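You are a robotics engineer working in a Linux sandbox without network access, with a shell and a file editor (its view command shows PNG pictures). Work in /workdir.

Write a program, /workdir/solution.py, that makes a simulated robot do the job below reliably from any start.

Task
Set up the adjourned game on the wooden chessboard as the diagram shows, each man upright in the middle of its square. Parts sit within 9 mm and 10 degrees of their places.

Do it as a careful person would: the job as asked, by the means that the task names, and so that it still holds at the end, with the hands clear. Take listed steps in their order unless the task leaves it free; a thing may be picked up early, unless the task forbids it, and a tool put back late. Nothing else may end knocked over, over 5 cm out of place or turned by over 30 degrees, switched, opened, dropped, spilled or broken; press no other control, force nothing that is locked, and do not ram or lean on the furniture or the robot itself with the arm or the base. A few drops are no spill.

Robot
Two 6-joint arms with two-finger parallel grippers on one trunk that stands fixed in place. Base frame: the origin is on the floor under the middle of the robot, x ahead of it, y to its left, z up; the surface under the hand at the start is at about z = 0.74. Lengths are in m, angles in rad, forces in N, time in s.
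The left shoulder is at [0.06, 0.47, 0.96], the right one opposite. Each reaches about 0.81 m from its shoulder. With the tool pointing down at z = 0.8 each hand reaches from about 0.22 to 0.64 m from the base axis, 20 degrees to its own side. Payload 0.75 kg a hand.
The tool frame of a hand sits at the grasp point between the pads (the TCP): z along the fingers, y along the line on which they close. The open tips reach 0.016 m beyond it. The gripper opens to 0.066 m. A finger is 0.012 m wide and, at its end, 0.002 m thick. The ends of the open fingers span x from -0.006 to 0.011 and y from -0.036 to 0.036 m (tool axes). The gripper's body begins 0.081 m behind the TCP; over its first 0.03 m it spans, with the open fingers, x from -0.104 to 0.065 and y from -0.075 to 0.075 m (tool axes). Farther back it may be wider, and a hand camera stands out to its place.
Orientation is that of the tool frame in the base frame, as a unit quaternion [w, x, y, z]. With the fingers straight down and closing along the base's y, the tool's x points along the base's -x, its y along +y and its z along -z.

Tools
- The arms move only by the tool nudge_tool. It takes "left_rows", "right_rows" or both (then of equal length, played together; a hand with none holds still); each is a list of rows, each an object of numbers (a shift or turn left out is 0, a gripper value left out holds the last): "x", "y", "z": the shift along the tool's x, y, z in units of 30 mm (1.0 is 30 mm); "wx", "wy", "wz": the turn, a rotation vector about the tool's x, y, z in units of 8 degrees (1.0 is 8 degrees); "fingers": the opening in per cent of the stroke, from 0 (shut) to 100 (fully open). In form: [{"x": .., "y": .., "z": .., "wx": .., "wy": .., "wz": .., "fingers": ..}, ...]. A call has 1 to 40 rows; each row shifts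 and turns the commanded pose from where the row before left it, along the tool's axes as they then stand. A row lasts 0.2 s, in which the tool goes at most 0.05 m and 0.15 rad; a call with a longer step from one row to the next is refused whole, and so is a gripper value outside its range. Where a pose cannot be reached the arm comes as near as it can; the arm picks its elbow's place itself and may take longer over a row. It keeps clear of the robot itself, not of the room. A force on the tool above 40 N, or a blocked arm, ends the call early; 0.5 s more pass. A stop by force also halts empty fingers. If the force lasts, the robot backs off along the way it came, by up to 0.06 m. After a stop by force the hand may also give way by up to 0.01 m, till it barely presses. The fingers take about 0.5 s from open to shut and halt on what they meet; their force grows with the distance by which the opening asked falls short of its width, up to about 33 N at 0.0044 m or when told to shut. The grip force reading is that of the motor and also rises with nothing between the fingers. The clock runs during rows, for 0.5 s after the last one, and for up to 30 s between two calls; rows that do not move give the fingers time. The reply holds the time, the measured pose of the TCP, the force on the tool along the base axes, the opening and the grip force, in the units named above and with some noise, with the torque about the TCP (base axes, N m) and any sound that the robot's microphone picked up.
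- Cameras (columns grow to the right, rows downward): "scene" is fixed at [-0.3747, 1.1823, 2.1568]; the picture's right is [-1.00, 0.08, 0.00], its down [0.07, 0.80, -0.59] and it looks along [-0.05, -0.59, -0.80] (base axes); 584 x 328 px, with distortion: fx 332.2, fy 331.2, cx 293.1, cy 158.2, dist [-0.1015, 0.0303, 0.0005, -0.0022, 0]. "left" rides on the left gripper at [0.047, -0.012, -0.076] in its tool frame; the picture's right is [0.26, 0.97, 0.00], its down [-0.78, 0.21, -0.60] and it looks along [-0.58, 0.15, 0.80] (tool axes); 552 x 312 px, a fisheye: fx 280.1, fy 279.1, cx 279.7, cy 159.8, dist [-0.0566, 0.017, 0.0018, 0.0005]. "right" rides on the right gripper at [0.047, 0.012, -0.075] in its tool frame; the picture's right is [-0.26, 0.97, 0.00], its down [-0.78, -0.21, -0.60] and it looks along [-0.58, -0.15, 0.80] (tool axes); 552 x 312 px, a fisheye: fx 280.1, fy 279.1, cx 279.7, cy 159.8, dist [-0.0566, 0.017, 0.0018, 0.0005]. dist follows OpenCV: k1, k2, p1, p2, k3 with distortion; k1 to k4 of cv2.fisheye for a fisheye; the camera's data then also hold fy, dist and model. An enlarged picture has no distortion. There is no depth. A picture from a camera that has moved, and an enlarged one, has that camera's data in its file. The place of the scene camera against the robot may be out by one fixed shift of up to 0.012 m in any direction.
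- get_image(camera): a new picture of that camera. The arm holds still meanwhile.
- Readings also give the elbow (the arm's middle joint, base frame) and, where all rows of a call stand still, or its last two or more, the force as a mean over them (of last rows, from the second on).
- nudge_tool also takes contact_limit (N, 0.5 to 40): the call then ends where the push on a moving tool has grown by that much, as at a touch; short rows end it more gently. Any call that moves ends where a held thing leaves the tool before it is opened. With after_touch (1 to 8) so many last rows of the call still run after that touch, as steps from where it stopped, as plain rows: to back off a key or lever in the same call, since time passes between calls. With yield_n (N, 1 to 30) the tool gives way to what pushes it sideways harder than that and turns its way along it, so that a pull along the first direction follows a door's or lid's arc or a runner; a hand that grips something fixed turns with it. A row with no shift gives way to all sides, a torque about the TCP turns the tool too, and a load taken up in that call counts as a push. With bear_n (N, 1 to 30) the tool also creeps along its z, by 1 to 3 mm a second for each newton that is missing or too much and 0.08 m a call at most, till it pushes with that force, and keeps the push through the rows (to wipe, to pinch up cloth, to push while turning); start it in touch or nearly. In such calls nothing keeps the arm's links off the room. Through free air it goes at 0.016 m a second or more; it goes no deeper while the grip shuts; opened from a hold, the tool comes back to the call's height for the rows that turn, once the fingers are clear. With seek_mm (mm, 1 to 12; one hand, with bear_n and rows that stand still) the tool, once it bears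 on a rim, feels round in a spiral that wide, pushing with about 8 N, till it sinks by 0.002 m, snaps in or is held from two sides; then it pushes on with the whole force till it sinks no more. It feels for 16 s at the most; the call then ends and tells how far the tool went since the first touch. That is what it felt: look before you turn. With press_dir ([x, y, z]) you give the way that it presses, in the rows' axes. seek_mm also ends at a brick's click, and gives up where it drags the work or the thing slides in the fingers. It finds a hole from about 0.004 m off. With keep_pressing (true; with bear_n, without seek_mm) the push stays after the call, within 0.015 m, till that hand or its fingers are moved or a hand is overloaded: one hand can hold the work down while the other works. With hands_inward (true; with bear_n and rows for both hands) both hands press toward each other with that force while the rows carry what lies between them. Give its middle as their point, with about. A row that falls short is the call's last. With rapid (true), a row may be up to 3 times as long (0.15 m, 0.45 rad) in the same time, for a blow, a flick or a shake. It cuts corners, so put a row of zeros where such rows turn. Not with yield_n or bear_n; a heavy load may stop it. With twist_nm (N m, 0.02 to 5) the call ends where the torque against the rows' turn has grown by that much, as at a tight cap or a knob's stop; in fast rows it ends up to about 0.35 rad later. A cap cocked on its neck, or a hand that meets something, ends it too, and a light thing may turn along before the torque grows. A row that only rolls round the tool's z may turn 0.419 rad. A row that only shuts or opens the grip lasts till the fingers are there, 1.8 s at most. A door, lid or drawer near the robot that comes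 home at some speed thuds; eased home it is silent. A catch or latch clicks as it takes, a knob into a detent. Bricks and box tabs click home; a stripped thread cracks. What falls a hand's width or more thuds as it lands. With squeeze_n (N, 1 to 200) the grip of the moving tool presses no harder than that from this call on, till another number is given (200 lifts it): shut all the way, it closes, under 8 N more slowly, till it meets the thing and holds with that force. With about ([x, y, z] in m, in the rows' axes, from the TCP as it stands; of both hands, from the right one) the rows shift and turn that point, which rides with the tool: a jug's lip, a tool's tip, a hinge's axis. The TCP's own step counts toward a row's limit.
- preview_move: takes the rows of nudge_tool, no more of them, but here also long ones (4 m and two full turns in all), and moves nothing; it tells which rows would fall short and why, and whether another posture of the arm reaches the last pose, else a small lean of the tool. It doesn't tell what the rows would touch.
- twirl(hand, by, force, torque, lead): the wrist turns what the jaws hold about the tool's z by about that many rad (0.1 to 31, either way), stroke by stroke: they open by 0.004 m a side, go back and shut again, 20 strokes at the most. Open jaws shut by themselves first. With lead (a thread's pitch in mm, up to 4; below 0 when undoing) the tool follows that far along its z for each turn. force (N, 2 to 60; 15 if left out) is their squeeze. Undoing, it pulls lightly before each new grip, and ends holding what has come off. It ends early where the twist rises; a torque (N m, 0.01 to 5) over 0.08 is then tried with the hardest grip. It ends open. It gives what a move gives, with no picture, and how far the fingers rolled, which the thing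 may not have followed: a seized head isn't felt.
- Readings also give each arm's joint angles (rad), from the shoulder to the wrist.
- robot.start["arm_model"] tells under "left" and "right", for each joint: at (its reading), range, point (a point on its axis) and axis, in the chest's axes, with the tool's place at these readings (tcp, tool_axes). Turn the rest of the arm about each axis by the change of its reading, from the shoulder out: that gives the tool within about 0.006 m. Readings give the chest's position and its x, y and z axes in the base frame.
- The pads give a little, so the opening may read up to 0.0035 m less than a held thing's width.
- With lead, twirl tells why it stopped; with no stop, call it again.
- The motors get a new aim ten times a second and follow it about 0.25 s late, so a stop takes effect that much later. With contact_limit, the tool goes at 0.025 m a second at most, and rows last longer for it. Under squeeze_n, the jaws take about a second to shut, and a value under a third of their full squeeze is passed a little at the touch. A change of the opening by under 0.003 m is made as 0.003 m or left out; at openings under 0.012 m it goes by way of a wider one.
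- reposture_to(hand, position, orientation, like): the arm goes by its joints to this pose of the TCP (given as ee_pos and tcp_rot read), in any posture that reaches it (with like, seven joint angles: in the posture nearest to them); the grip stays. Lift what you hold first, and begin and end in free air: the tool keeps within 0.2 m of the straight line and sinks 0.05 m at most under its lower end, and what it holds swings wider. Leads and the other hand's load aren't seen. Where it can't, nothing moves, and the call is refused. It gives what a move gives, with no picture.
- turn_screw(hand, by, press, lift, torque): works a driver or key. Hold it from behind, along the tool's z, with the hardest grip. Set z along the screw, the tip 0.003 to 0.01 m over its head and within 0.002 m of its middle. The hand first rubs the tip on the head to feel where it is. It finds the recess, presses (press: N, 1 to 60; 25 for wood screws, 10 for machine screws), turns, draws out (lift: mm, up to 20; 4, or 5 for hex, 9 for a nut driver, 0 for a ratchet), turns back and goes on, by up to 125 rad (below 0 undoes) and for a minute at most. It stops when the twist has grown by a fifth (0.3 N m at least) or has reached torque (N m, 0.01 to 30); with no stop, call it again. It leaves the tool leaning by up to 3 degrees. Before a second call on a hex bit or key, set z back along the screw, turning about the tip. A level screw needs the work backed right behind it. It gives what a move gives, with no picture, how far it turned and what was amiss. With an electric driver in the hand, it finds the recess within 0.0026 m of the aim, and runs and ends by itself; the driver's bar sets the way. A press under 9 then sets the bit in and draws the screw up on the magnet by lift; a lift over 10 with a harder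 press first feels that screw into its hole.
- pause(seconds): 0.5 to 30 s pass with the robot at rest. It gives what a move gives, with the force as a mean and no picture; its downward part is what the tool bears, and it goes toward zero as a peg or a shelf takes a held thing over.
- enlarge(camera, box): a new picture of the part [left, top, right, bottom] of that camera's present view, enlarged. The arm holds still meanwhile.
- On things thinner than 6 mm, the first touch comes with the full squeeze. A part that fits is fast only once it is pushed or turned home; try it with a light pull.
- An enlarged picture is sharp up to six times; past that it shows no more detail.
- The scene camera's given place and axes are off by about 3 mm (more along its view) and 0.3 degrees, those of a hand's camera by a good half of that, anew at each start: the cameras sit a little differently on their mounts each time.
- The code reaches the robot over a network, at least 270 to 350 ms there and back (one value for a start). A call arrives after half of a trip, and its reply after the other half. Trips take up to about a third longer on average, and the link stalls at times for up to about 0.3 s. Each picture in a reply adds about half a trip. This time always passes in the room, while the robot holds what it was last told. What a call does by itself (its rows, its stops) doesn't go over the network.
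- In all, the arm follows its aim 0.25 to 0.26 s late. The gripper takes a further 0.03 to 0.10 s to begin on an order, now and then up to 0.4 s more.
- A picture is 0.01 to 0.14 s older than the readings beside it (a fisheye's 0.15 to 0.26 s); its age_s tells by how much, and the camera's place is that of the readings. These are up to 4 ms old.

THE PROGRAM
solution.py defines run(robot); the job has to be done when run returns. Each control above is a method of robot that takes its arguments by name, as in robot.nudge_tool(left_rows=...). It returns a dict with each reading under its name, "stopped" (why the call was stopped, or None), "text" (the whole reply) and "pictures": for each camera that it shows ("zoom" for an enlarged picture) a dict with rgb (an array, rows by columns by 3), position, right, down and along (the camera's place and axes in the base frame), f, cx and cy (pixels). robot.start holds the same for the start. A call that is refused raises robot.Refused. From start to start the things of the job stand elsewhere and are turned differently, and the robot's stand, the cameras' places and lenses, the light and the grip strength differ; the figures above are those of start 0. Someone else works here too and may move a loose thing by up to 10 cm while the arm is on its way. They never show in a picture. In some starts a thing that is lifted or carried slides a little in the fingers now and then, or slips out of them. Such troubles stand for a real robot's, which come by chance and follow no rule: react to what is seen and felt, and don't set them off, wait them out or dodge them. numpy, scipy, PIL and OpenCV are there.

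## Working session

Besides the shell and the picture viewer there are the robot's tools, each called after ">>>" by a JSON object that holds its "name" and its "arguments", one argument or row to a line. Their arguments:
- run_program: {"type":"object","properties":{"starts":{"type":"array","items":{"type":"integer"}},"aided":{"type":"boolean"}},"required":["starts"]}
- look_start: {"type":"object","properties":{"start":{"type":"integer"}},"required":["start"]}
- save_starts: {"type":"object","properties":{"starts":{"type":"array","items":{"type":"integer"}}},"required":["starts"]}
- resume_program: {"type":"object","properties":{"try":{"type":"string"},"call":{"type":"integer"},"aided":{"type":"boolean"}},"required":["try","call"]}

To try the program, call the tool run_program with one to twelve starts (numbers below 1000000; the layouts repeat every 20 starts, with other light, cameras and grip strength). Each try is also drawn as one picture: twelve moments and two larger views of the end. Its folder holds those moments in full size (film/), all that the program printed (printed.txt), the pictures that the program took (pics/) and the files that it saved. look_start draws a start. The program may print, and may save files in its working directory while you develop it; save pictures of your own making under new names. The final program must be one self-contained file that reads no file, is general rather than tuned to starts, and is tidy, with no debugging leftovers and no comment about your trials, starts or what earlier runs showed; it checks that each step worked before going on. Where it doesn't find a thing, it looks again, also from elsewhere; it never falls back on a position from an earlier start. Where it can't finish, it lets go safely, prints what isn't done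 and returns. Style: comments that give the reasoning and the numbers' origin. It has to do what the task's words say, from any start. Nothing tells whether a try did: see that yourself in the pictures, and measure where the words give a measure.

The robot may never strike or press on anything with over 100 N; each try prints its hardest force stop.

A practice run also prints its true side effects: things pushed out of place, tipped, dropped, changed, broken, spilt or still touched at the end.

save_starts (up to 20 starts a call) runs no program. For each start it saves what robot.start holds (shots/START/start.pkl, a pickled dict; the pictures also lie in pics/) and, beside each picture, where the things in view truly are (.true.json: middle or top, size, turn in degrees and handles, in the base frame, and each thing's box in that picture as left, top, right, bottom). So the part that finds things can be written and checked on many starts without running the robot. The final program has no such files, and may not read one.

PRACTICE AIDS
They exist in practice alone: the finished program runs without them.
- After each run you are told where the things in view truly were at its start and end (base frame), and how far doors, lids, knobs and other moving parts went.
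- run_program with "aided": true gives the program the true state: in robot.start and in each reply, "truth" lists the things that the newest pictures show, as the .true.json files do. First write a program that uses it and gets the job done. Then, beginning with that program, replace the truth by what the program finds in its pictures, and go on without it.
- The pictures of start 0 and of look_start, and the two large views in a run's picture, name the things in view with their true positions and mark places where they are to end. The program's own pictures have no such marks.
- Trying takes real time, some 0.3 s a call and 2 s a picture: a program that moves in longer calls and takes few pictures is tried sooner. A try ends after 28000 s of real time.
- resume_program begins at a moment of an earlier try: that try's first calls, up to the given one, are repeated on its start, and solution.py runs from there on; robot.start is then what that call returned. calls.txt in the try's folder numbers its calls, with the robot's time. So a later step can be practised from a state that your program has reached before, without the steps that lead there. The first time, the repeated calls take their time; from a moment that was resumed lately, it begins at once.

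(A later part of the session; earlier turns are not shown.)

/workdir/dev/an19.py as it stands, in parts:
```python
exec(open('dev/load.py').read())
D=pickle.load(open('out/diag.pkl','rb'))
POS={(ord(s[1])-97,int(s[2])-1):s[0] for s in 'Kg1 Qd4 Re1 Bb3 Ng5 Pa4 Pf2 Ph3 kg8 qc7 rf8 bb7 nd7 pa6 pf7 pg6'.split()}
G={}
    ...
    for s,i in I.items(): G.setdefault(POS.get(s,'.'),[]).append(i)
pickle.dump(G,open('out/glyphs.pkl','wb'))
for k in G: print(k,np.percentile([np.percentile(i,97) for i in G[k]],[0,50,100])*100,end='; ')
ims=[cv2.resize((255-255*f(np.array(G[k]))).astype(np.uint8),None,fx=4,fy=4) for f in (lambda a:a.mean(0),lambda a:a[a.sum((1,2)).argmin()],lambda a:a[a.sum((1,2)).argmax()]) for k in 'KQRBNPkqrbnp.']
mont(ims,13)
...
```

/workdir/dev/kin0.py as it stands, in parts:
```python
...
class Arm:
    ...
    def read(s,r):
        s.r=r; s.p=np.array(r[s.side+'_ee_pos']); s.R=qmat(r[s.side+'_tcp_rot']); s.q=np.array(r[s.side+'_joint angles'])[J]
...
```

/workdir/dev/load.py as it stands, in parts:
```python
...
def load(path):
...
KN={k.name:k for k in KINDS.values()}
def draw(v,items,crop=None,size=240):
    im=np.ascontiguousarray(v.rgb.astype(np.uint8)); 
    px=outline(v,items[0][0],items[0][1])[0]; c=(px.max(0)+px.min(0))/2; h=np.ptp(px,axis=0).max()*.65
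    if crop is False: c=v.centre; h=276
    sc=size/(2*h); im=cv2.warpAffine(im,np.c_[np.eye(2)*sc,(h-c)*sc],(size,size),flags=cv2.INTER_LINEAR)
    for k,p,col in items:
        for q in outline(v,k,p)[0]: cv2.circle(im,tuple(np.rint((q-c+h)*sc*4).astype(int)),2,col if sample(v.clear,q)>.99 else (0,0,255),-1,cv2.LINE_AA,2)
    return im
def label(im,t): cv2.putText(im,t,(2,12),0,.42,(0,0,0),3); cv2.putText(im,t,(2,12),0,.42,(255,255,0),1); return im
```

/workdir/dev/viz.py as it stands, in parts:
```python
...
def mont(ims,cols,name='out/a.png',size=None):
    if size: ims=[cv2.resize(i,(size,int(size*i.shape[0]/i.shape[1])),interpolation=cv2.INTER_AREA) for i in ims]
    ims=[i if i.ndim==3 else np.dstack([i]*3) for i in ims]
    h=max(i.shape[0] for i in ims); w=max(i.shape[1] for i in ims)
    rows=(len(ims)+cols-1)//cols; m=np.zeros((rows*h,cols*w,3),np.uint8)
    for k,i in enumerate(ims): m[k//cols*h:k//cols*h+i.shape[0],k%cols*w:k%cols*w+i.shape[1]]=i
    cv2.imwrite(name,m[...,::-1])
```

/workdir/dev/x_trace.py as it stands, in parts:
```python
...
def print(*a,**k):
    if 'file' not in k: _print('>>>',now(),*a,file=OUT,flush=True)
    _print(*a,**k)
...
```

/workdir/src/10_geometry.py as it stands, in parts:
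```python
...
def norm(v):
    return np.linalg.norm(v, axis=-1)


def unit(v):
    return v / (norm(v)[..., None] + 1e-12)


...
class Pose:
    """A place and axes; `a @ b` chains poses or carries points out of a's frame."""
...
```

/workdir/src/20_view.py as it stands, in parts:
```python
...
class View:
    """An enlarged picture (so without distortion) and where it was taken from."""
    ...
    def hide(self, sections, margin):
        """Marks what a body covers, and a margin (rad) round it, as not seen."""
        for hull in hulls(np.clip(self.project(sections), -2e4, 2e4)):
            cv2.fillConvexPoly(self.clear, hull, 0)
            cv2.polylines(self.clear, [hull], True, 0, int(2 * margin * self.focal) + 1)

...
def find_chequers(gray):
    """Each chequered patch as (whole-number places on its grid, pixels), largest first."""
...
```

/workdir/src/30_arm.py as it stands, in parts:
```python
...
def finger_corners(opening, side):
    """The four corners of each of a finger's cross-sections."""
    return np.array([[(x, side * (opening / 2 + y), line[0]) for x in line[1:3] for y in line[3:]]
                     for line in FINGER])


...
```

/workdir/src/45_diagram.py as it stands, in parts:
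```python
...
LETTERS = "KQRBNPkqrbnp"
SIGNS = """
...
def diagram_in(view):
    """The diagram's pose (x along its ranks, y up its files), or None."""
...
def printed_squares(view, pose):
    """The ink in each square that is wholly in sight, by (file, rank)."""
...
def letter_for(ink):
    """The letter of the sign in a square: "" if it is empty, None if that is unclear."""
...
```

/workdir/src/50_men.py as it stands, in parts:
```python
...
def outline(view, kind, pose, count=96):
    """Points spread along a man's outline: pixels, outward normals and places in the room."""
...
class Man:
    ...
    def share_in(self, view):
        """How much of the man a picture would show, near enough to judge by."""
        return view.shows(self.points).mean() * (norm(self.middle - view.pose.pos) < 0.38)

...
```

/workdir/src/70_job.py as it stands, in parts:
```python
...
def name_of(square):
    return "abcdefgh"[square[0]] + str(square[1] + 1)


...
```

```bash
cd /workdir; cat runs/011_start1/notes.txt; cat runs/011_start3/notes.txt; cat > dev/show.py <<'E'
import sys,re
exec(open('/workdir/dev/load.py').read())
d=load2(sys.argv[1]); ims=[]; size=int(sys.argv[4])
for i,e in enumerate(d['log']):
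    if re.search(sys.argv[2],f"#{i}# "+e['tag']) and len(ims)<36:
        v=view2(e)
        if 'fits' in e and len(sys.argv)<6:
            n,s,p0,p1=e['fits'][-1]; im=label(draw(v,[(KN[n],Pose(*p1),(255,0,0))],size=size),f"{i} {e['tag']} {s:.2f}")
        else:
            im=np.ascontiguousarray(v.rgb.astype(np.uint8))
            last=[x for x in d['log'][i:] if x['tag']==e['tag'] and 'after' in x]
            for l,p in (last[0]['after'] if last else e.get('men',[])):
                m=Man(l,Pose(*p))
                if m.share_in(v)>0:
                    for q in outline(v,m.kind,m.pose,48)[0]: cv2.circle(im,tuple(np.rint(q).astype(int)),1,(255,0,0),-1)
                    cv2.putText(im,l,tuple(np.rint(q).astype(int)),0,.7,(0,255,255),2)
            im=label(cv2.resize(im,(size,int(size*im.shape[0]/im.shape[1])),interpolation=cv2.INTER_AREA),f"{i} "+e['tag'])
        ims.append(im)
mont(ims,int(sys.argv[3]))
E
cat >> dev/load.py <<'E'
def load2(run):
    d=pickle.load(open(f'/workdir/runs/{run}/log.pkl','rb')); return d
def view2(e):
    pic=dict(e['pic'],rgb=cv2.imdecode(e['pic']['rgb'],1)); v=View(pic,Pose(*e['pose']))
    for side in (-1,1): v.hide(Pose(*e['hand'])@finger_corners(e['op'],side),margin=.015)
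    return v
E
python3 dev/show.py 011_start3 diagram 5 330
```

```text
   sight 0 [13.9  9.9 -4.5] [-2.5  3.5 -0.1]
   sight 1 [-0.5  0.4  0.2] [-0.3  0.0  0.1]
   sight 2 [-1.0 -0.1 -0.1] [-0.1 -0.2  0.1]
   sight 3 [-0.9 -0.4 -0.2] [-0.0  0.1 -0.1]
   sight 4 [-1.6 -0.1 -0.4] [ 0.1 -0.0 -0.1]
   sight 5 [ 0.1  0.1  0.5] [ 0.0  0.1  0.1]
   sight 6 [-0.1 -0.1 -0.1] [ 0.0 -0.1  0.0]
   sight 7 [ 0.2 -0.3  0.2] [-0.1  0.0 -0.0]
cal left 32.3 8 [410.1 -17.7 754.6] mount [-1.4 -0.2  2.4]
diagram 45.5 4 Bb3 Kg1 Ng5 Pa4 Pf2 Ph3 Qd4 Re1 bb7 kg8 nd7 pa6 pf7 pg6 qc7 rf8
   sight 12 [-17.1  -6.1  -0.5] [-1.2 -1.0 -0.0]
   sight 13 [ 1.5 -0.2 -0.8] [ 0.3 -0.4 -0.1]
   sight 14 [-0.1  0.3  0.1] [ 0.0 -0.0  0.0]
   sight 15 [ 0.3  0.2  0.2] [-0.0 -0.0  0.0]
   sight 16 [ 0.2  0.4 -0.2] [-0.1 -0.1  0.0]
   sight 17 [-0.2 -0.3 -0.1] [-0.0 -0.0 -0.0]
   sight 18 [ 0.0 -0.1  0.1] [ 0.1  0.0  0.0]
cal right 79.4 15 [423.3  -8.7 754.7] mount [-0.1  1.5  1.0]
survey 96.7 pic 22 [ 443.3 -298.7  754.7] cpu 17 p:0.64 p:0.64 k:0.62 q:0.60 b:0.60 p:0.58 n:0.57 r:0.57 missing PPPBQRKN n 8
survey 134.3 pic 26 [ 443.3  281.3  754.7] cpu 17 P:0.71 Q:0.70 K:0.69 R:0.69 B:0.67 P:0.67 N:0.64 P:0.63 missing  n 16
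PLAN 134.3 black knight  right effort 4.1 [ 484.9 -261.4  746.8] to [ 2.5  0.5] lean 30 30 twist 58 28 cpu 2
   locate 27 0.49 [ 0.3  0.1] | true-est [ 1.5 -0.1 -0.1] tilt 0 z 0.745
   locate 28 0.49 [ 0.0  0.3] | true-est [ 1.5 -0.4 -0.1] tilt 0 z 0.745
   shut 9.0 of 9.6 head at [  3.0   1.3  12.4]
   inhand 29 0.63 op 9.0 head [  2.8   0.2  12.2] turn [ 4.4 -1.8  4.1] tilt 2 | true-est [ 0.4  0.5  0.2] tilt 1 z 0.832
   inhand 30 0.63 op 9.0 head [  2.8   0.1  12.3] turn [ 0.3 -0.0  0.9] tilt 0 | true-est [ 0.0 -0.4 -0.3] tilt 2 z 0.763
   locate 31 0.64 [ 1.3  0.8] | true-est [-0.6 -0.1  0.0] tilt 0 z 0.753
PLAN 185.4 black rook  right effort 2.0 [ 545.9 -260.7  745.5] to [ 3.5 -1.5] lean 20 20 twist 7 5 cpu 0
   locate 32 0.54 [ 1.0  0.5] | true-est [ 0.8  0.1  1.7] tilt 0 z 0.745
   locate 33 0.49 [ 0.2  0.3] | true-est [ 0.5 -0.3  1.7] tilt 0 z 0.745
   shut 16.9 of 18.4 head at [ 3.5 -0.3 11.5]
   inhand 34 0.57 op 16.9 head [ 3.4 -0.6 11.5] turn [ 0.3 -1.4 -0.0] tilt 2 | true-est [-1.2 -0.2  0.8] tilt 0 z 0.835
   inhand 35 0.53 op 16.9 head [ 3.8 -0.3 10.9] turn [ 0.6 -0.7  0.0] tilt 1 | true-est [-0.7 -0.8  1.2] tilt 1 z 0.765
   locate 36 0.51 [ 0.3  0.4] | true-est [-1.2 -0.1  0.5] tilt 0 z 0.753
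PLAN 218.3 black king  right effort 1.3 [ 376.1 -305.3  747.7] to [ 3.5 -2.5] lean 20 20 twist -43 23 cpu 0
   locate 37 0.57 [ 0.2 -0.0] | true-est [ 1.6 -0.7 -0.9] tilt 0 z 0.745
   locate 38 0.47 [-0.3 -0.0] | true-est [ 1.8 -0.6 -0.9] tilt 0 z 0.745
   shut 14.3 of 16.0 head at [ 3.9 -0.1 11.3]
   inhand 39 0.56 op 14.3 head [ 4.8 -0.2 12.9] turn [ 0.2 -1.0 -0.0] tilt 1 | true-est [-0.2 -0.7  0.7] tilt 0 z 0.831
   inhand 40 0.62 op 14.3 head [ 5.1 -0.0 12.3] turn [ 0.1 -0.2 -0.0] tilt 0 | true-est [ 0.4 -0.3  0.4] tilt 1 z 0.765
   locate 41 0.63 [ 1.4 -0.2] | true-est [ 0.4 -0.5  0.1] tilt 0 z 0.753
PLAN 251.1 black queen  right effort 4.1 [ 485.0 -310.6  747.1] to [-1.0 -1.0] lean 0 0 twist -6 -7 cpu 3
   locate 42 0.76 [ 0.3 -0.2] | true-est [ 1.7  0.3 -0.4] tilt 0 z 0.745
   locate 43 0.67 [-0.0  0.0] | true-est [ 1.7  0.3 -0.4] tilt 0 z 0.745
   shut 14.8 of 16.4 head at [  3.4   0.1  10.7]
   inhand 44 0.69 op 14.8 head [ 4.4 -0.2 10.7] turn [-0.3 -0.2  0.0] tilt 0 | true-est [-0.8 -0.9 -0.1] tilt 0 z 0.827
   inhand 45 0.68 op 14.8 head [ 4.3 -0.2 10.9] turn [ 0.1  0.0  0.0] tilt 0 | true-est [-0.4 -0.8 -0.2] tilt 1 z 0.763
   locate 46 0.75 [ 0.3 -1.5] | true-est [-0.6 -0.2  0.0] tilt 0 z 0.753
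PLAN 288.5 black queen  left effort 1.0 [387.2 -49.7 754.7] to [ 2.5  1.5] lean 20 20 twist -2 -19 cpu 1
   locate 47 0.60 [ 0.4 -1.1] | true-est [-1.0  0.9  0.0] tilt 0 z 0.753
   locate 48 0.51 [ 0.4 -0.1] | true-est [-1.4  1.0  0.0] tilt 0 z 0.753
   shut 14.7 of 16.4 head at [ 2.0 -0.8 10.7]
   inhand 49 0.56 op 14.7 head [  2.1   0.6  11.0] turn [ 0.8 -0.6  0.0] tilt 1 | true-est [-1.7  0.2  1.1] tilt 1 z 0.83
   inhand 50 0.59 op 14.7 head [  2.4   0.9  10.7] turn [ 0.5 -0.4 -0.0] tilt 0 | true-est [-1.6  0.3  0.8] tilt 1 z 0.764
   locate 51 0.55 [-0.0  0.9] | true-est [-1.9  0.8  0.0] tilt 0 z 0.753
PLAN 330.2 black pawn  right effort 1.1 [ 538.4 -313.9  747.1] to [ 2.5 -1.5] lean 20 20 twist -18 -26 cpu 1
   locate 52 0.65 [ 0.6 -0.1] | true-est [ 0.9 -0.0 -0.5] tilt 0 z 0.745
   locate 53 0.64 [-0.3 -0.0] | true-est [ 1.3 -0.0 -0.5] tilt 0 z 0.745
   shut 11.3 of 12.2 head at [  4.4   0.1  12.1]
   inhand 54 0.63 op 11.2 head [ 4.1 -0.2 11.5] turn [-0.4  0.5  0.0] tilt 0 | true-est [ 0.6  0.2 -0.8] tilt 0 z 0.832
   inhand 55 0.66 op 11.2 head [ 4.3 -0.3 11.8] turn [ 0.1 -1.4  0.0] tilt 2 | true-est [-0.0  0.7 -1.0] tilt 1 z 0.764
   locate 56 0.69 [ 0.9 -1.1] | true-est [-0.8 -0.3 -0.1] tilt 0 z 0.753
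PLAN 372.2 black bishop  right effort 3.5 [ 435.5 -255.6  746.9] to [-3.0 -1.0] lean 0 0 twist 0 1 cpu 3
   locate 57 0.70 [ 0.2  0.2] | true-est [ 1.0 -0.3 -0.0] tilt 0 z 0.745
   locate 58 0.66 [ 0.3  0.1] | true-est [ 0.7 -0.4 -0.0] tilt 0 z 0.745
   shut 12.0 of 12.4 head at [ 2.9 -1.9 11.5]
   inhand 59 0.66 op 11.9 head [ 3.6 -1.2 11.3] turn [-1.6  1.7 -0.0] tilt 2 | true-est [-1.3 -0.8 -0.0] tilt 1 z 0.827
   inhand 60 0.65 op 11.9 head [ 3.4 -1.4 11.1] turn [-0.3  0.3 -0.0] tilt 0 | true-est [-1.2 -1.5 -0.5] tilt 2 z 0.763
   locate 61 0.65 [ 1.3 -0.6] | true-est [-0.7 -1.4  0.2] tilt 0 z 0.753
PLAN 404.0 black bishop  left effort 0.5 [312.3 -51.9 754.7] to [ 2.5  2.5] lean 10 10 twist 4 -36 cpu 1
   locate 62 0.56 [ 0.3 -1.3] | true-est [-1.0 -0.2  0.2] tilt 0 z 0.753
   locate 63 0.52 [ 0.2 -0.1] | true-est [-1.2 -0.1  0.2] tilt 0 z 0.753
   shut 12.0 of 12.4 head at [ 3.5 -0.3 12.6]
   inhand 64 0.62 op 11.9 head [  4.0   0.6  12.0] turn [ 0.5 -0.4  0.0] tilt 1 | true-est [-1.6  0.2 -0.6] tilt 1 z 0.837
   inhand 65 0.69 op 11.9 head [  3.6   0.7  12.4] turn [-0.0 -0.3  0.0] tilt 0 | true-est [-1.7  0.6  0.1] tilt 0 z 0.764
   locate 66 0.68 [ 1.7 -1.1] | true-est [-1.4  0.9  0.2] tilt 0 z 0.753
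PLAN 436.8 white queen  left effort 0.3 [ 405.8  294.1  747.9] to [-0.5  0.5] lean 10 10 twist -3 -7 cpu 1
   locate 67 0.76 [-0.1  0.3] | true-est [-0.9 -0.3 -1.2] tilt 0 z 0.745
   locate 68 0.65 [-0.2  0.1] | true-est [-0.7 -0.3 -1.2] tilt 0 z 0.745
   shut 14.8 of 16.4 head at [  4.3   0.3  11.3]
   inhand 69 0.62 op 14.8 head [  4.5   0.2  11.1] turn [ 1.0 -1.3 -0.0] tilt 1 | true-est [-0.4 -1.0 -1.4] tilt 2 z 0.828
   inhand 70 0.67 op 14.8 head [  4.8   0.1  10.4] turn [-0.1 -0.1 -0.0] tilt 0 | true-est [-0.2 -0.6 -2.0] tilt 1 z 0.764
   locate 71 0.63 [ 1.3 -0.4] | true-est [-0.6  0.0  0.0] tilt 0 z 0.753
PLAN 470.1 black pawn  right effort 3.1 [ 374.2 -256.1  747.7] to [-3.0  1.0] lean 0 0 twist -4 -3 cpu 9
   locate 72 0.75 [ 0.2  0.1] | true-est [ 54.5 -56.7  -1.1] tilt 0 z 0.745
   locate 73 0.62 [ 0.4  0.1] | true-est [ 54.1 -56.8  -1.1] tilt 0 z 0.745
   shut 11.2 of 12.2 head at [  1.6   0.2  11.8]
   inhand 74 0.75 op 11.2 head [ 2.7 -0.0 12.0] turn [ 1.0 -0.1 -0.0] tilt 1 | true-est [213.1 -86.4 -77.1] tilt 0 z 0.753
   inhand 75 0.76 op 11.2 head [ 3.1 -0.0 11.4] turn [ 0.1 -0.8  0.0] tilt 1 | true-est [211.6 -86.1 -15.6] tilt 0 z 0.753
   locate 76 0.69 [ 1.1  0.0] | true-est [211.7 -87.9  -0.1] tilt 0 z 0.753
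PLAN 516.5 black pawn  left effort 0.1 [ 309.0   24.7  754.7] to [ 1.5  3.5] lean 0 0 twist 1 -6 cpu 4
   locate 77 0.62 [ 0.2 -0.7] | true-est [211.5 -87.2  -0.1] tilt 0 z 0.753
   locate 78 0.56 [-0.2  0.1] | true-est [211.7 -87.3  -0.1] tilt 0 z 0.753
   shut 11.2 of 12.2 head at [ 4.6 -0.3 12.1]
   inhand 79 0.73 op 11.2 head [  5.2   0.1  13.5] turn [-1.0 -2.0 -0.0] tilt 2 | true-est [  47.2 -188.3  -76.7] tilt 0 z 0.753
   inhand 80 0.76 op 11.2 head [  4.5   0.3  14.4] turn [-0.1  0.5 -0.0] tilt 1 | true-est [  46.3 -188.5  -11.9] tilt 0 z 0.753
   locate 81 0.81 [ 0.6 -0.6] | true-est [  45.1 -189.1   -0.1] tilt 0 z 0.753
PLAN 557.2 black pawn  right effort 0.0 [ 427.6 -312.3  747.2] to [ 1.5 -2.5] lean 0 0 twist 7 4 cpu 0
   locate 82 0.76 [ 0.3  0.1] | true-est [ 1.0 -0.5 -0.7] tilt 0 z 0.745
   locate 83 0.65 [ 0.3  0.1] | true-est [ 0.7 -0.6 -0.7] tilt 0 z 0.745
   shut 11.3 of 12.2 head at [  4.9   0.1  12.0]
   inhand 84 0.72 op 11.3 head [ 5.4 -0.1 11.5] turn [ 0.9 -0.2 -0.0] tilt 1 | true-est [ 0.6 -0.6 -1.3] tilt 1 z 0.831
   inhand 85 0.77 op 11.3 head [ 5.4 -0.2 11.9] turn [ 0.0 -0.5  0.0] tilt 1 | true-est [-0.1  0.4 -0.4] tilt 0 z 0.764
   locate 86 0.81 [-1.2 -1.5] | true-est [-0.1 -0.5 -0.1] tilt 0 z 0.753
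PLAN 592.8 white rook  left effort 0.1 [ 350.3  282.2  747.7] to [-3.5 -0.5] lean 0 0 twist -12 5 cpu 1
   locate 87 0.72 [ 0.3 -0.0] | true-est [-0.9 -0.3 -0.5] tilt 0 z 0.745
   locate 88 0.66 [-0.2 -0.1] | true-est [-0.7 -0.2 -0.5] tilt 0 z 0.745
   shut 17.2 of 18.4 head at [ 4.1 -0.7 11.5]
   inhand 89 0.61 op 17.2 head [ 6.6 -0.4 12.1] turn [-0.8 -5.6  0.0] tilt 5 | true-est [ 1.5 -1.7 -0.5] tilt 1 z 0.829
   inhand 90 0.47 op 17.2 head [ 6.9 -0.4 11.6] turn [-0.0 -0.2  0.0] tilt 0 | true-est [ 1.1 -1.8 -1.0] tilt 6 z 0.764
   locate 91 0.70 [-0.0  0.6] | true-est [-0.7  0.1  0.5] tilt 0 z 0.753
PLAN 632.3 white pawn  left effort 0.1 [ 527.5  250.4  747.4] to [-0.5  3.5] lean 0 0 twist -5 0 cpu 2
   locate 92 0.78 [-0.3  0.8] | true-est [-1.2 -0.4 -0.9] tilt 0 z 0.745
   locate 93 0.80 [ 0.1 -0.1] | true-est [-1.3 -0.4 -0.9] tilt 0 z 0.745
   shut 11.2 of 12.2 head at [  4.7   0.6  11.9]
   inhand 94 0.70 op 11.2 head [  5.8   0.3  11.8] turn [-1.0 -0.3  0.0] tilt 1 | true-est [-0.9 -0.7 -1.0] tilt 1 z 0.829
   inhand 95 0.67 op 11.2 head [  6.1   0.1  11.6] turn [-0.3 -0.7  0.0] tilt 1 | true-est [-0.6 -0.2 -1.3] tilt 1 z 0.763
   locate 96 0.63 [ 1.6 -2.2] | true-est [-1.0 -0.0 -0.1] tilt 0 z 0.753
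PLAN 665.2 white pawn  left effort 1.2 [ 518.2  300.9  747.6] to [-2.5 -1.5] lean 20 20 twist 35 17 cpu 1
   locate 97 0.78 [-0.7  0.4] | true-est [-0.8  0.4 -1.0] tilt 0 z 0.745
   locate 98 0.70 [-0.0 -0.1] | true-est [-0.8  0.6 -1.0] tilt 0 z 0.745
   shut 11.2 of 12.2 head at [  3.6   0.3  11.8]
   inhand 99 0.62 op 11.2 head [  3.8   0.6  11.9] turn [-0.3 -0.6 -0.0] tilt 1 | true-est [-0.3 -0.7 -1.2] tilt 1 z 0.828
   inhand 100 0.67 op 11.2 head [  3.4   0.8  11.6] turn [ 0.4  1.5  0.0] tilt 2 | true-est [-0.1 -1.3 -1.6] tilt 1 z 0.764
   locate 101 0.61 [ 4.2 -0.8] | true-est [-2.3 -0.9 -0.1] tilt 0 z 0.753
PLAN 698.7 white pawn  left effort 3.2 [ 417.7  237.2  748.1] to [-3.0  1.0] lean 0 0 twist 18 -14 cpu 2
   locate 102 0.81 [ 0.0  0.3] | true-est [-0.7 -0.3 -1.5] tilt 0 z 0.745
   locate 103 0.83 [-0.2 -0.2] | true-est [-0.5 -0.1 -1.5] tilt 0 z 0.745
   shut 11.2 of 12.2 head at [  4.4   0.3  12.5]
   inhand 104 0.69 op 11.2 head [  4.8   0.5  12.3] turn [-0.3 -0.3 -0.0] tilt 0 | true-est [-0.7 -0.3 -2.6] tilt 0 z 0.829
   inhand 105 0.64 op 11.2 head [  4.4   0.4  13.2] turn [-0.3 -0.0  0.0] tilt 0 | true-est [-0.3 -0.5 -1.4] tilt 0 z 0.762
   locate 106 0.63 [-0.6  0.2] | true-est [-1.2 -0.2 -0.1] tilt 0 z 0.753
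PLAN 727.4 white pawn  right effort 0.1 [ 307.3   24.8  754.7] to [-1.5 -3.5] lean 0 0 twist -3 -1 cpu 1
   locate 107 0.71 [-0.1  1.4] | true-est [-1.1 -1.6 -0.1] tilt 0 z 0.753
   locate 108 0.64 [-0.1  0.2] | true-est [-1.0 -1.8 -0.1] tilt 0 z 0.753
   shut 11.3 of 12.2 head at [  2.3   0.9  11.1]
   inhand 109 0.77 op 11.3 head [ 3.5 -0.0 10.5] turn [-0.1  0.4 -0.0] tilt 1 | true-est [ 0.1 -0.9 -0.8] tilt 1 z 0.827
   inhand 110 0.71 op 11.3 head [ 3.7 -0.0 10.2] turn [ 0.1 -0.3 -0.0] tilt 1 | true-est [ 0.6 -0.5 -0.9] tilt 1 z 0.764
   locate 111 0.73 [ 1.3  0.1] | true-est [ 0.0 -0.2 -0.1] tilt 0 z 0.753
PLAN 764.4 white knight  left effort 4.9 [ 471.1  245.5  747.8] to [-3.0  1.0] lean 0 0 twist 75 31 cpu 2
   locate 112 0.72 [-0.6  0.1] | true-est [ 0.4 -0.1 -1.1] tilt 0 z 0.745
   locate 113 0.65 [ 0.0  0.3] | true-est [ 0.4 -0.4 -1.1] tilt 0 z 0.745
   shut 9.0 of 9.6 head at [ 3.5 -0.3 11.6]
   inhand 114 0.60 op 9.0 head [  3.8   0.2  11.6] turn [-1.3  0.6  1.2] tilt 1 | true-est [ 0.0 -0.2 -0.9] tilt 1 z 0.83
   inhand 115 0.59 op 9.0 head [  4.7   0.4  12.1] turn [ 0.0 -2.7  1.0] tilt 3 | true-est [ 0.5 -1.0 -0.7] tilt 1 z 0.764
   locate 116 0.63 [-0.7  0.2] | true-est [-0.0 -0.2  0.0] tilt 0 z 0.753
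PLAN 802.8 white knight  right effort 0.9 [ 307.2   24.9  754.7] to [ 0.5 -2.5] lean 0 0 twist -95 -28 cpu 0
   locate 117 0.60 [-0.1 -0.0] | true-est [ 0.1 -0.2  0.0] tilt 0 z 0.753
   locate 118 0.52 [ 0.6 -0.1] | true-est [-0.5 -0.1  0.0] tilt 0 z 0.753
   shut 9.0 of 9.6 head at [  3.6   0.3  12.4]
   inhand 119 0.63 op 9.0 head [ 5.2 -0.2 10.8] turn [ 0.5  0.8 -3.6] tilt 1 | true-est [-0.1 -0.5 -0.5] tilt 0 z 0.831
   inhand 120 0.75 op 9.0 head [ 5.6 -0.2 10.1] turn [-0.3 -0.8  0.0] tilt 1 | true-est [ 0.2  0.3 -1.6] tilt 1 z 0.764
   locate 121 0.73 [-0.6 -0.3] | true-est [ 0.3 -0.4  0.0] tilt 0 z 0.753
PLAN 846.4 white king  left effort 1.0 [ 362.9  232.2  748.1] to [-3.5 -2.5] lean 20 20 twist 38 -7 cpu 1
   locate 122 0.69 [-0.1 -0.2] | true-est [-0.8 -0.1 -1.3] tilt 0 z 0.745
   locate 123 0.59 [-0.3  0.3] | true-est [-0.4 -0.3 -1.3] tilt 0 z 0.745
   shut 14.3 of 16.0 head at [  4.4   1.0  12.1]
   inhand 124 0.51 op 14.3 head [  4.9   0.5  12.4] turn [-0.5 -1.1 -0.0] tilt 1 | true-est [ 0.2 -0.8 -0.9] tilt 1 z 0.831
   inhand 125 0.51 op 14.3 head [  5.1   0.3  11.8] turn [-0.1 -0.2  0.0] tilt 0 | true-est [ 0.4 -1.6 -1.9] tilt 1 z 0.764
   locate 126 0.56 [ 0.8 -1.4] | true-est [-0.2 -0.0  0.1] tilt 0 z 0.753
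PLAN 879.0 white bishop  left effort 0.1 [ 468.1  296.1  748.0] to [-1.5  2.5] lean 0 0 twist -7 7 cpu 0
   locate 127 0.84 [-0.3  0.4] | true-est [-1.2 -0.0 -1.0] tilt 0 z 0.745
   locate 128 0.75 [ 0.5 -0.2] | true-est [-1.6  0.2 -1.0] tilt 0 z 0.745
   shut 12.0 of 12.4 head at [  3.5   1.1  11.4]
   inhand 129 0.64 op 12.0 head [  4.8   0.6  11.3] turn [-0.8 -0.1 -0.0] tilt 1 | true-est [-0.8 -0.6 -1.6] tilt 1 z 0.83
   inhand 130 0.63 op 12.0 head [  4.7   0.6  11.6] turn [-0.1 -0.2  0.0] tilt 0 | true-est [-0.8 -0.7 -1.0] tilt 0 z 0.764
   locate 131 0.69 [ 1.0 -0.3] | true-est [-0.8 -0.6  0.2] tilt 0 z 0.753
survey 932.5 pic 135 [350.5 -87.7 754.7] cpu 7 P:0.64 Q:0.62 R:0.62 N:0.60 K:0.58 p:0.69 P:0.51 missing  n 16
survey 957.5 pic 139 [502.3 -81.6 754.7] cpu 7 p:0.72 p:0.67 Q:0.67 k:0.63 n:0.58 N:0.59 q:0.59 r:0.48 P:0.42 missing  n 16
survey 992.1 pic 143 [ 344.3   64.1  754.7] cpu 6 p:0.63 R:0.44 P:0.43 P:0.42 Q:0.42 B:0.39 missing  n 16
survey 1016.9 pic 147 [ 496.2   70.3  754.7] cpu 7 p:0.66 b:0.64 p:0.59 n:0.56 Q:0.55 q:0.54 P:0.44 r:0.46 B:0.39 missing  n 16
END 1028.6 real 1148 cpu 120 148 pics 343 calls
   sight 0 [ 4.8  2.1  0.6] [-0.6  1.4 -0.0]
   sight 1 [-0.1 -0.9 -0.3] [-0.1  0.2 -0.0]
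   sight 2 [ 0.3 -0.2 -0.1] [-0.1 -0.2  0.0]
   sight 3 [ 0.3 -0.0  0.1] [ 0.0  0.0 -0.0]
   sight 4 [-1.3 -0.5  0.4] [-0.1 -0.2  0.1]
   sight 5 [-0.3  0.4 -0.1] [ 0.1 -0.0 -0.0]
   sight 6 [-0.3  0.1 -0.3] [ 0.0 -0.0  0.1]
   sight 7 [ 0.3 -0.4 -0.3] [ 0.0 -0.1  0.0]
   sight 8 None
cal left 32.8 8 [ 342.8 -107.1  753.4] mount [-1.0  0.2  2.1]
END 61.8 real 86 cpu 5 19 pics 19 calls
```

View /workdir/out/a.png

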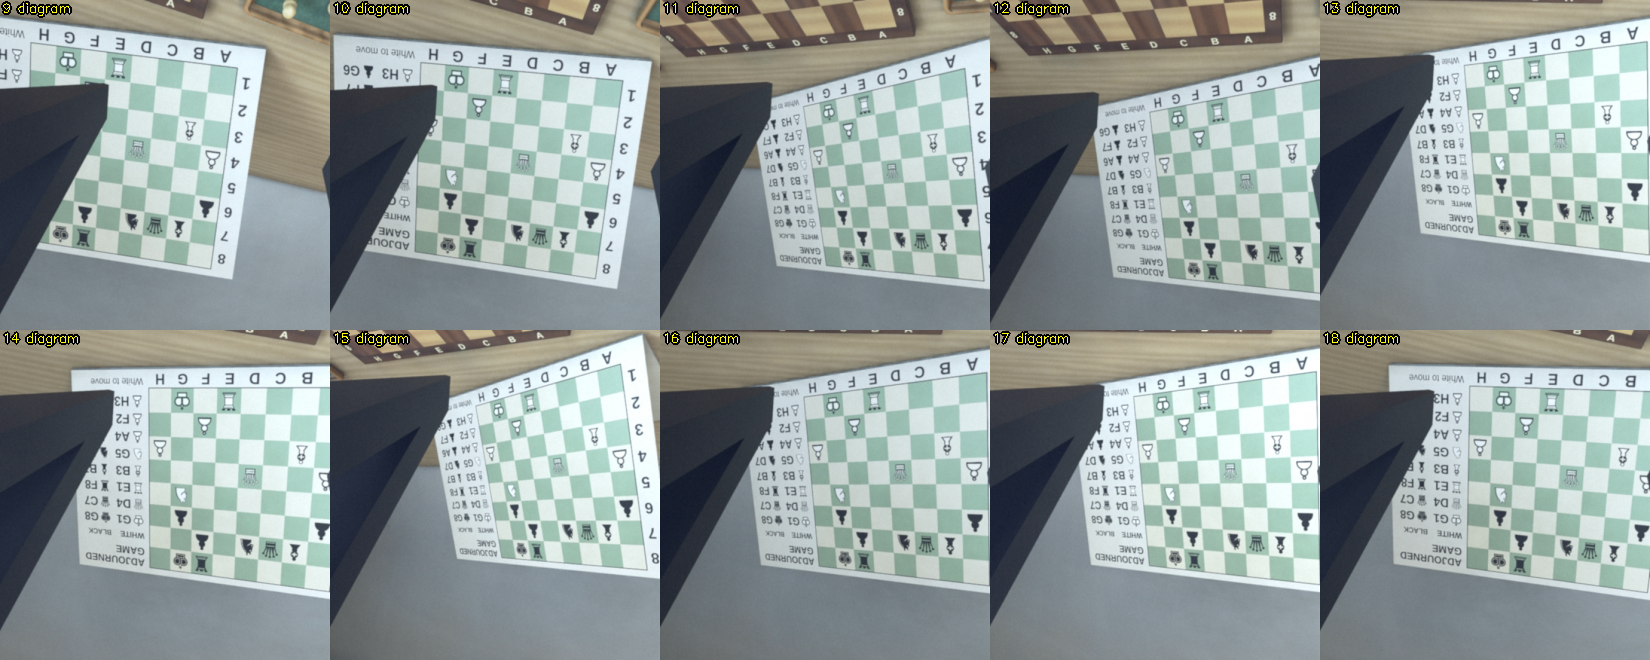

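View /workdir/runs/011_start1/film.png

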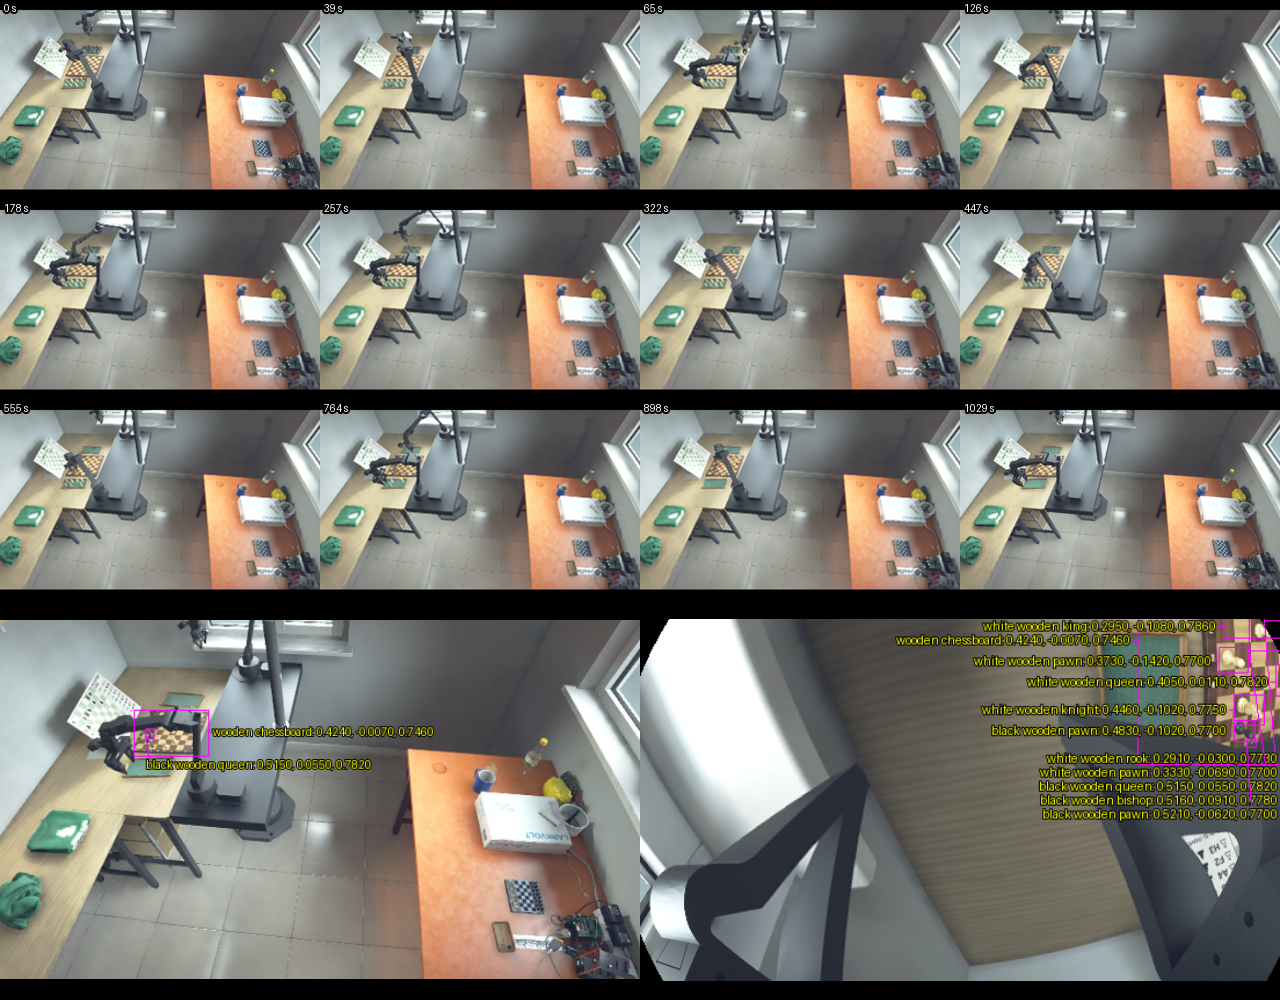

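```bash
cd /workdir && cat > dev/an23.py <<'E'
exec(open('dev/load.py').read())
POS={(ord(s[1])-97,int(s[2])-1):s[0] for s in 'Kg1 Qd4 Re1 Bb3 Ng5 Pa4 Pf2 Ph3 kg8 qc7 rf8 bb7 nd7 pa6 pf7 pg6'.split()}
signs = np.array([[".+#".index(mark) for mark in word] for word in SIGNS.split()], float).reshape(2, 14, 6, 15).transpose(0, 2, 1, 3).reshape(12, 14, 15)
def strokes(picture): return (picture - cv2.GaussianBlur(picture, (0, 0), 2.5)).ravel()
def like(ink):
    seen = strokes(cv2.resize(ink, (15, 15), interpolation=cv2.INTER_AREA)[:14])
    return np.array([unit(strokes(sign)) @ seen for sign in signs]) / np.hypot(norm(seen), 0.2),norm(seen)
ims=[]
for run in sys.argv[1:]:
  d=load2(run)
  for i,e in enumerate(d['log']):
    if e['tag']!='diagram': continue
    v=view2(e); p=diagram_in(v)
    if p is None: print(run,i,None,[len(x[0]) for x in find_chequers(v.gray)]); continue
    I=printed_squares(v,p); print(run,i,p.pos*1e3,len(I),[(name_of(s),letter_for(k),'%.2f'%like(k)[0].max(),'%.2f'%like(k)[1]) for s,k in I.items() if letter_for(k)!=POS.get(s,'')],'min %.2f'%min([like(k)[0].max() for s,k in I.items() if s in POS]+[1]))
    ims+=[cv2.resize(np.clip(230-255*k,0,255).astype(np.uint8),None,fx=4,fy=4) for s,k in I.items() if letter_for(k)!=POS.get(s,'')]
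if ims: mont(ims,12,'out/b.png')
E
python3 dev/an23.py 011_start3 011_start1;  python3 dev/show.py 011_start1 '#1(3[2-9]|4.)#' 4 400
```

```text
011_start3 9 [655.5  -4.3 881.4] 42 [] min 0.77
011_start3 10 [655.4  -4.1 881.3] 60 [('g5', None, '0.59', '1.47')] min 0.59
011_start3 11 [655.7  -4.4 881.5] 64 [('g5', None, '0.57', '1.35')] min 0.57
011_start3 12 [655.5  -4.1 881.8] 55 [('g5', None, '0.57', '1.44')] min 0.57
011_start3 13 [655.5  -4.1 881.8] 62 [('g5', None, '0.57', '1.43')] min 0.57
011_start3 14 [655.6  -3.8 881.4] 56 [('g5', None, '0.60', '1.49')] min 0.60
011_start3 15 [655.7  -4.7 881.8] 64 [('g5', None, '0.55', '1.27')] min 0.55
011_start3 16 [655.7  -4.2 881.6] 62 [('g5', None, '0.58', '1.46')] min 0.58
011_start3 17 [655.5  -4.4 881.9] 62 [('g5', None, '0.57', '1.38')] min 0.57
011_start3 18 [655.5  -3.6 881.5] 57 [] min 0.60
011_start1 8 [ 721.1   42.5  882.8] 47 [] min 0.81
011_start1 9 [ 721.2   43.0  882.8] 57 [] min 0.65
011_start1 10 [ 721.0   42.7  883.7] 56 [] min 0.64
011_start1 11 [ 720.8   42.6  883.5] 53 [] min 0.63
```

View /workdir/out/a.png

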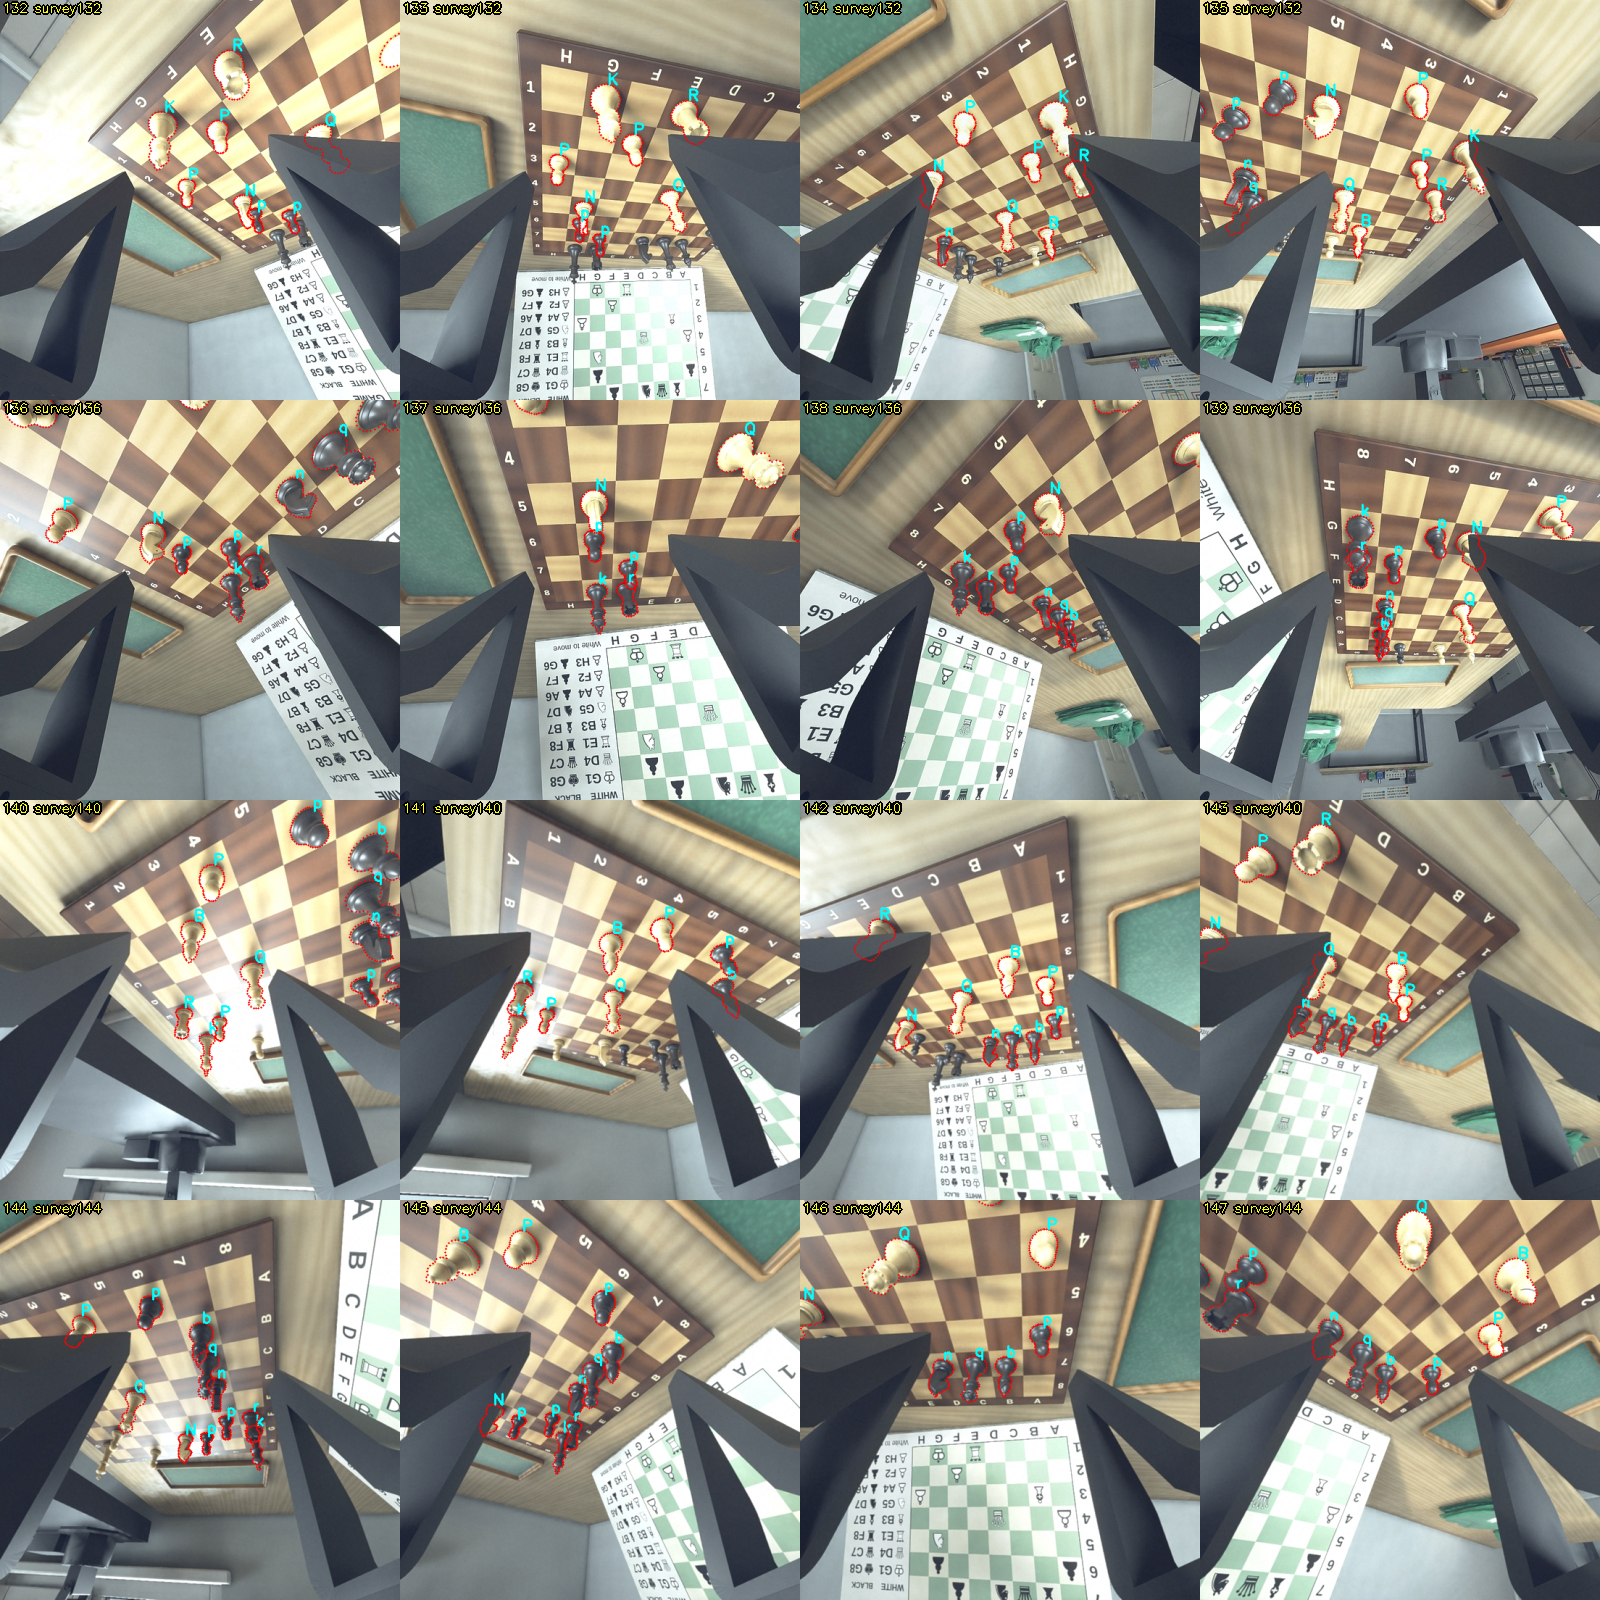

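```bash
cd /workdir && cat > dev/an24.py <<'E'
exec(open('dev/load.py').read())
POS={(ord(s[1])-97,int(s[2])-1):s[0] for s in 'Kg1 Qd4 Re1 Bb3 Ng5 Pa4 Pf2 Ph3 kg8 qc7 rf8 bb7 nd7 pa6 pf7 pg6'.split()}
V=[v for r,v,b in pickle.load(open('out/diag.pkl','rb'))]
for run in sys.argv[1:]: V+=[view2(e) for e in load2(run)['log'] if e['tag']=='diagram'][:5]
G={}
for v in V:
    p=diagram_in(v)
    if p is not None:
        for s,i in printed_squares(v,p).items(): G.setdefault(POS.get(s,'.'),[]).append(i)
pickle.dump(G,open('out/glyphs.pkl','wb'))
ims=[cv2.resize(np.clip(220-255*G[k][j],0,255).astype(np.uint8),None,fx=4,fy=4) for j in (0,5,-7,-1) for k in 'KQRBNPkqrbnp.']
mont(ims,13)
signs = np.array([[".+#".index(mark) for mark in word] for word in SIGNS.split()], float).reshape(2, 14, 6, 15).transpose(0, 2, 1, 3).reshape(12, 14, 15)
def strokes(picture): return (picture - cv2.GaussianBlur(picture, (0, 0), 2.5)).ravel()
def like(ink):
    seen = strokes(cv2.resize(ink, (15, 15), interpolation=cv2.INTER_AREA)[:14])
    return np.array([unit(strokes(sign)) @ seen for sign in signs]) / np.hypot(norm(seen), 0.2)
for name,f in (('raw',lambda i:i),('clip',lambda i:np.maximum(i,np.median(i[:,[0,1,-2,-1]])))):
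  print(name)
  for k in LETTERS+'.':
    S=np.array([like(f(i)) for i in G[k]])
    if k=='.': print(k,np.percentile(S.max(1),[50,99,100])*100); continue
    own=S[:,LETTERS.index(k)].copy(); S[:,LETTERS.index(k)]=0; print(k,len(own),'own',np.percentile(own,[0,50])*100,'margin',np.percentile(own-S.max(1),[0,50])*100)
E
python3 dev/an24.py 011_start3 011_start1
```

```text
raw
K 27 own [ 80.1  88.3] margin [ 47.8  62.6]
Q 25 own [ 65.4  76.6] margin [ 23.1  38.6]
R 25 own [ 73.9  84.7] margin [ 30.2  58.5]
B 16 own [ 87.0  92.5] margin [ 26.7  38.3]
N 28 own [ 56.9  71.4] margin [ 48.2  59.3]
P 61 own [ 76.6  93.1] margin [ 42.4  53.5]
k 30 own [ 78.0  86.8] margin [ 25.7  40.3]
q 26 own [ 78.8  90.6] margin [ 25.0  42.1]
r 30 own [ 84.5  93.0] margin [ 26.1  40.2]
b 22 own [ 90.3  95.0] margin [ 34.8  39.1]
n 28 own [ 89.9  93.2] margin [ 29.4  35.1]
p 71 own [ 92.0  96.7] margin [ 31.5  38.0]
. [  2.9  25.6  39.9]
clip
K 27 own [ 83.2  92.2] margin [ 47.8  59.9]
Q 25 own [ 63.7  78.0] margin [ 19.0  36.2]
R 25 own [ 80.2  90.2] margin [ 30.2  45.7]
B 16 own [ 87.3  92.4] margin [ 26.7  37.5]
N 28 own [ 54.5  78.6] margin [ 39.9  59.5]
P 61 own [ 82.7  94.2] margin [ 42.4  49.7]
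k 30 own [ 78.2  86.9] margin [ 25.6  40.4]
q 26 own [ 80.5  91.1] margin [ 23.2  41.7]
r 30 own [ 85.1  93.1] margin [ 26.4  40.3]
b 22 own [ 90.3  95.0] margin [ 34.8  39.2]
n 28 own [ 89.9  93.2] margin [ 29.5  35.2]
p 71 own [ 92.0  96.7] margin [ 31.6  37.9]
. [  0.9  21.3  39.6]
```

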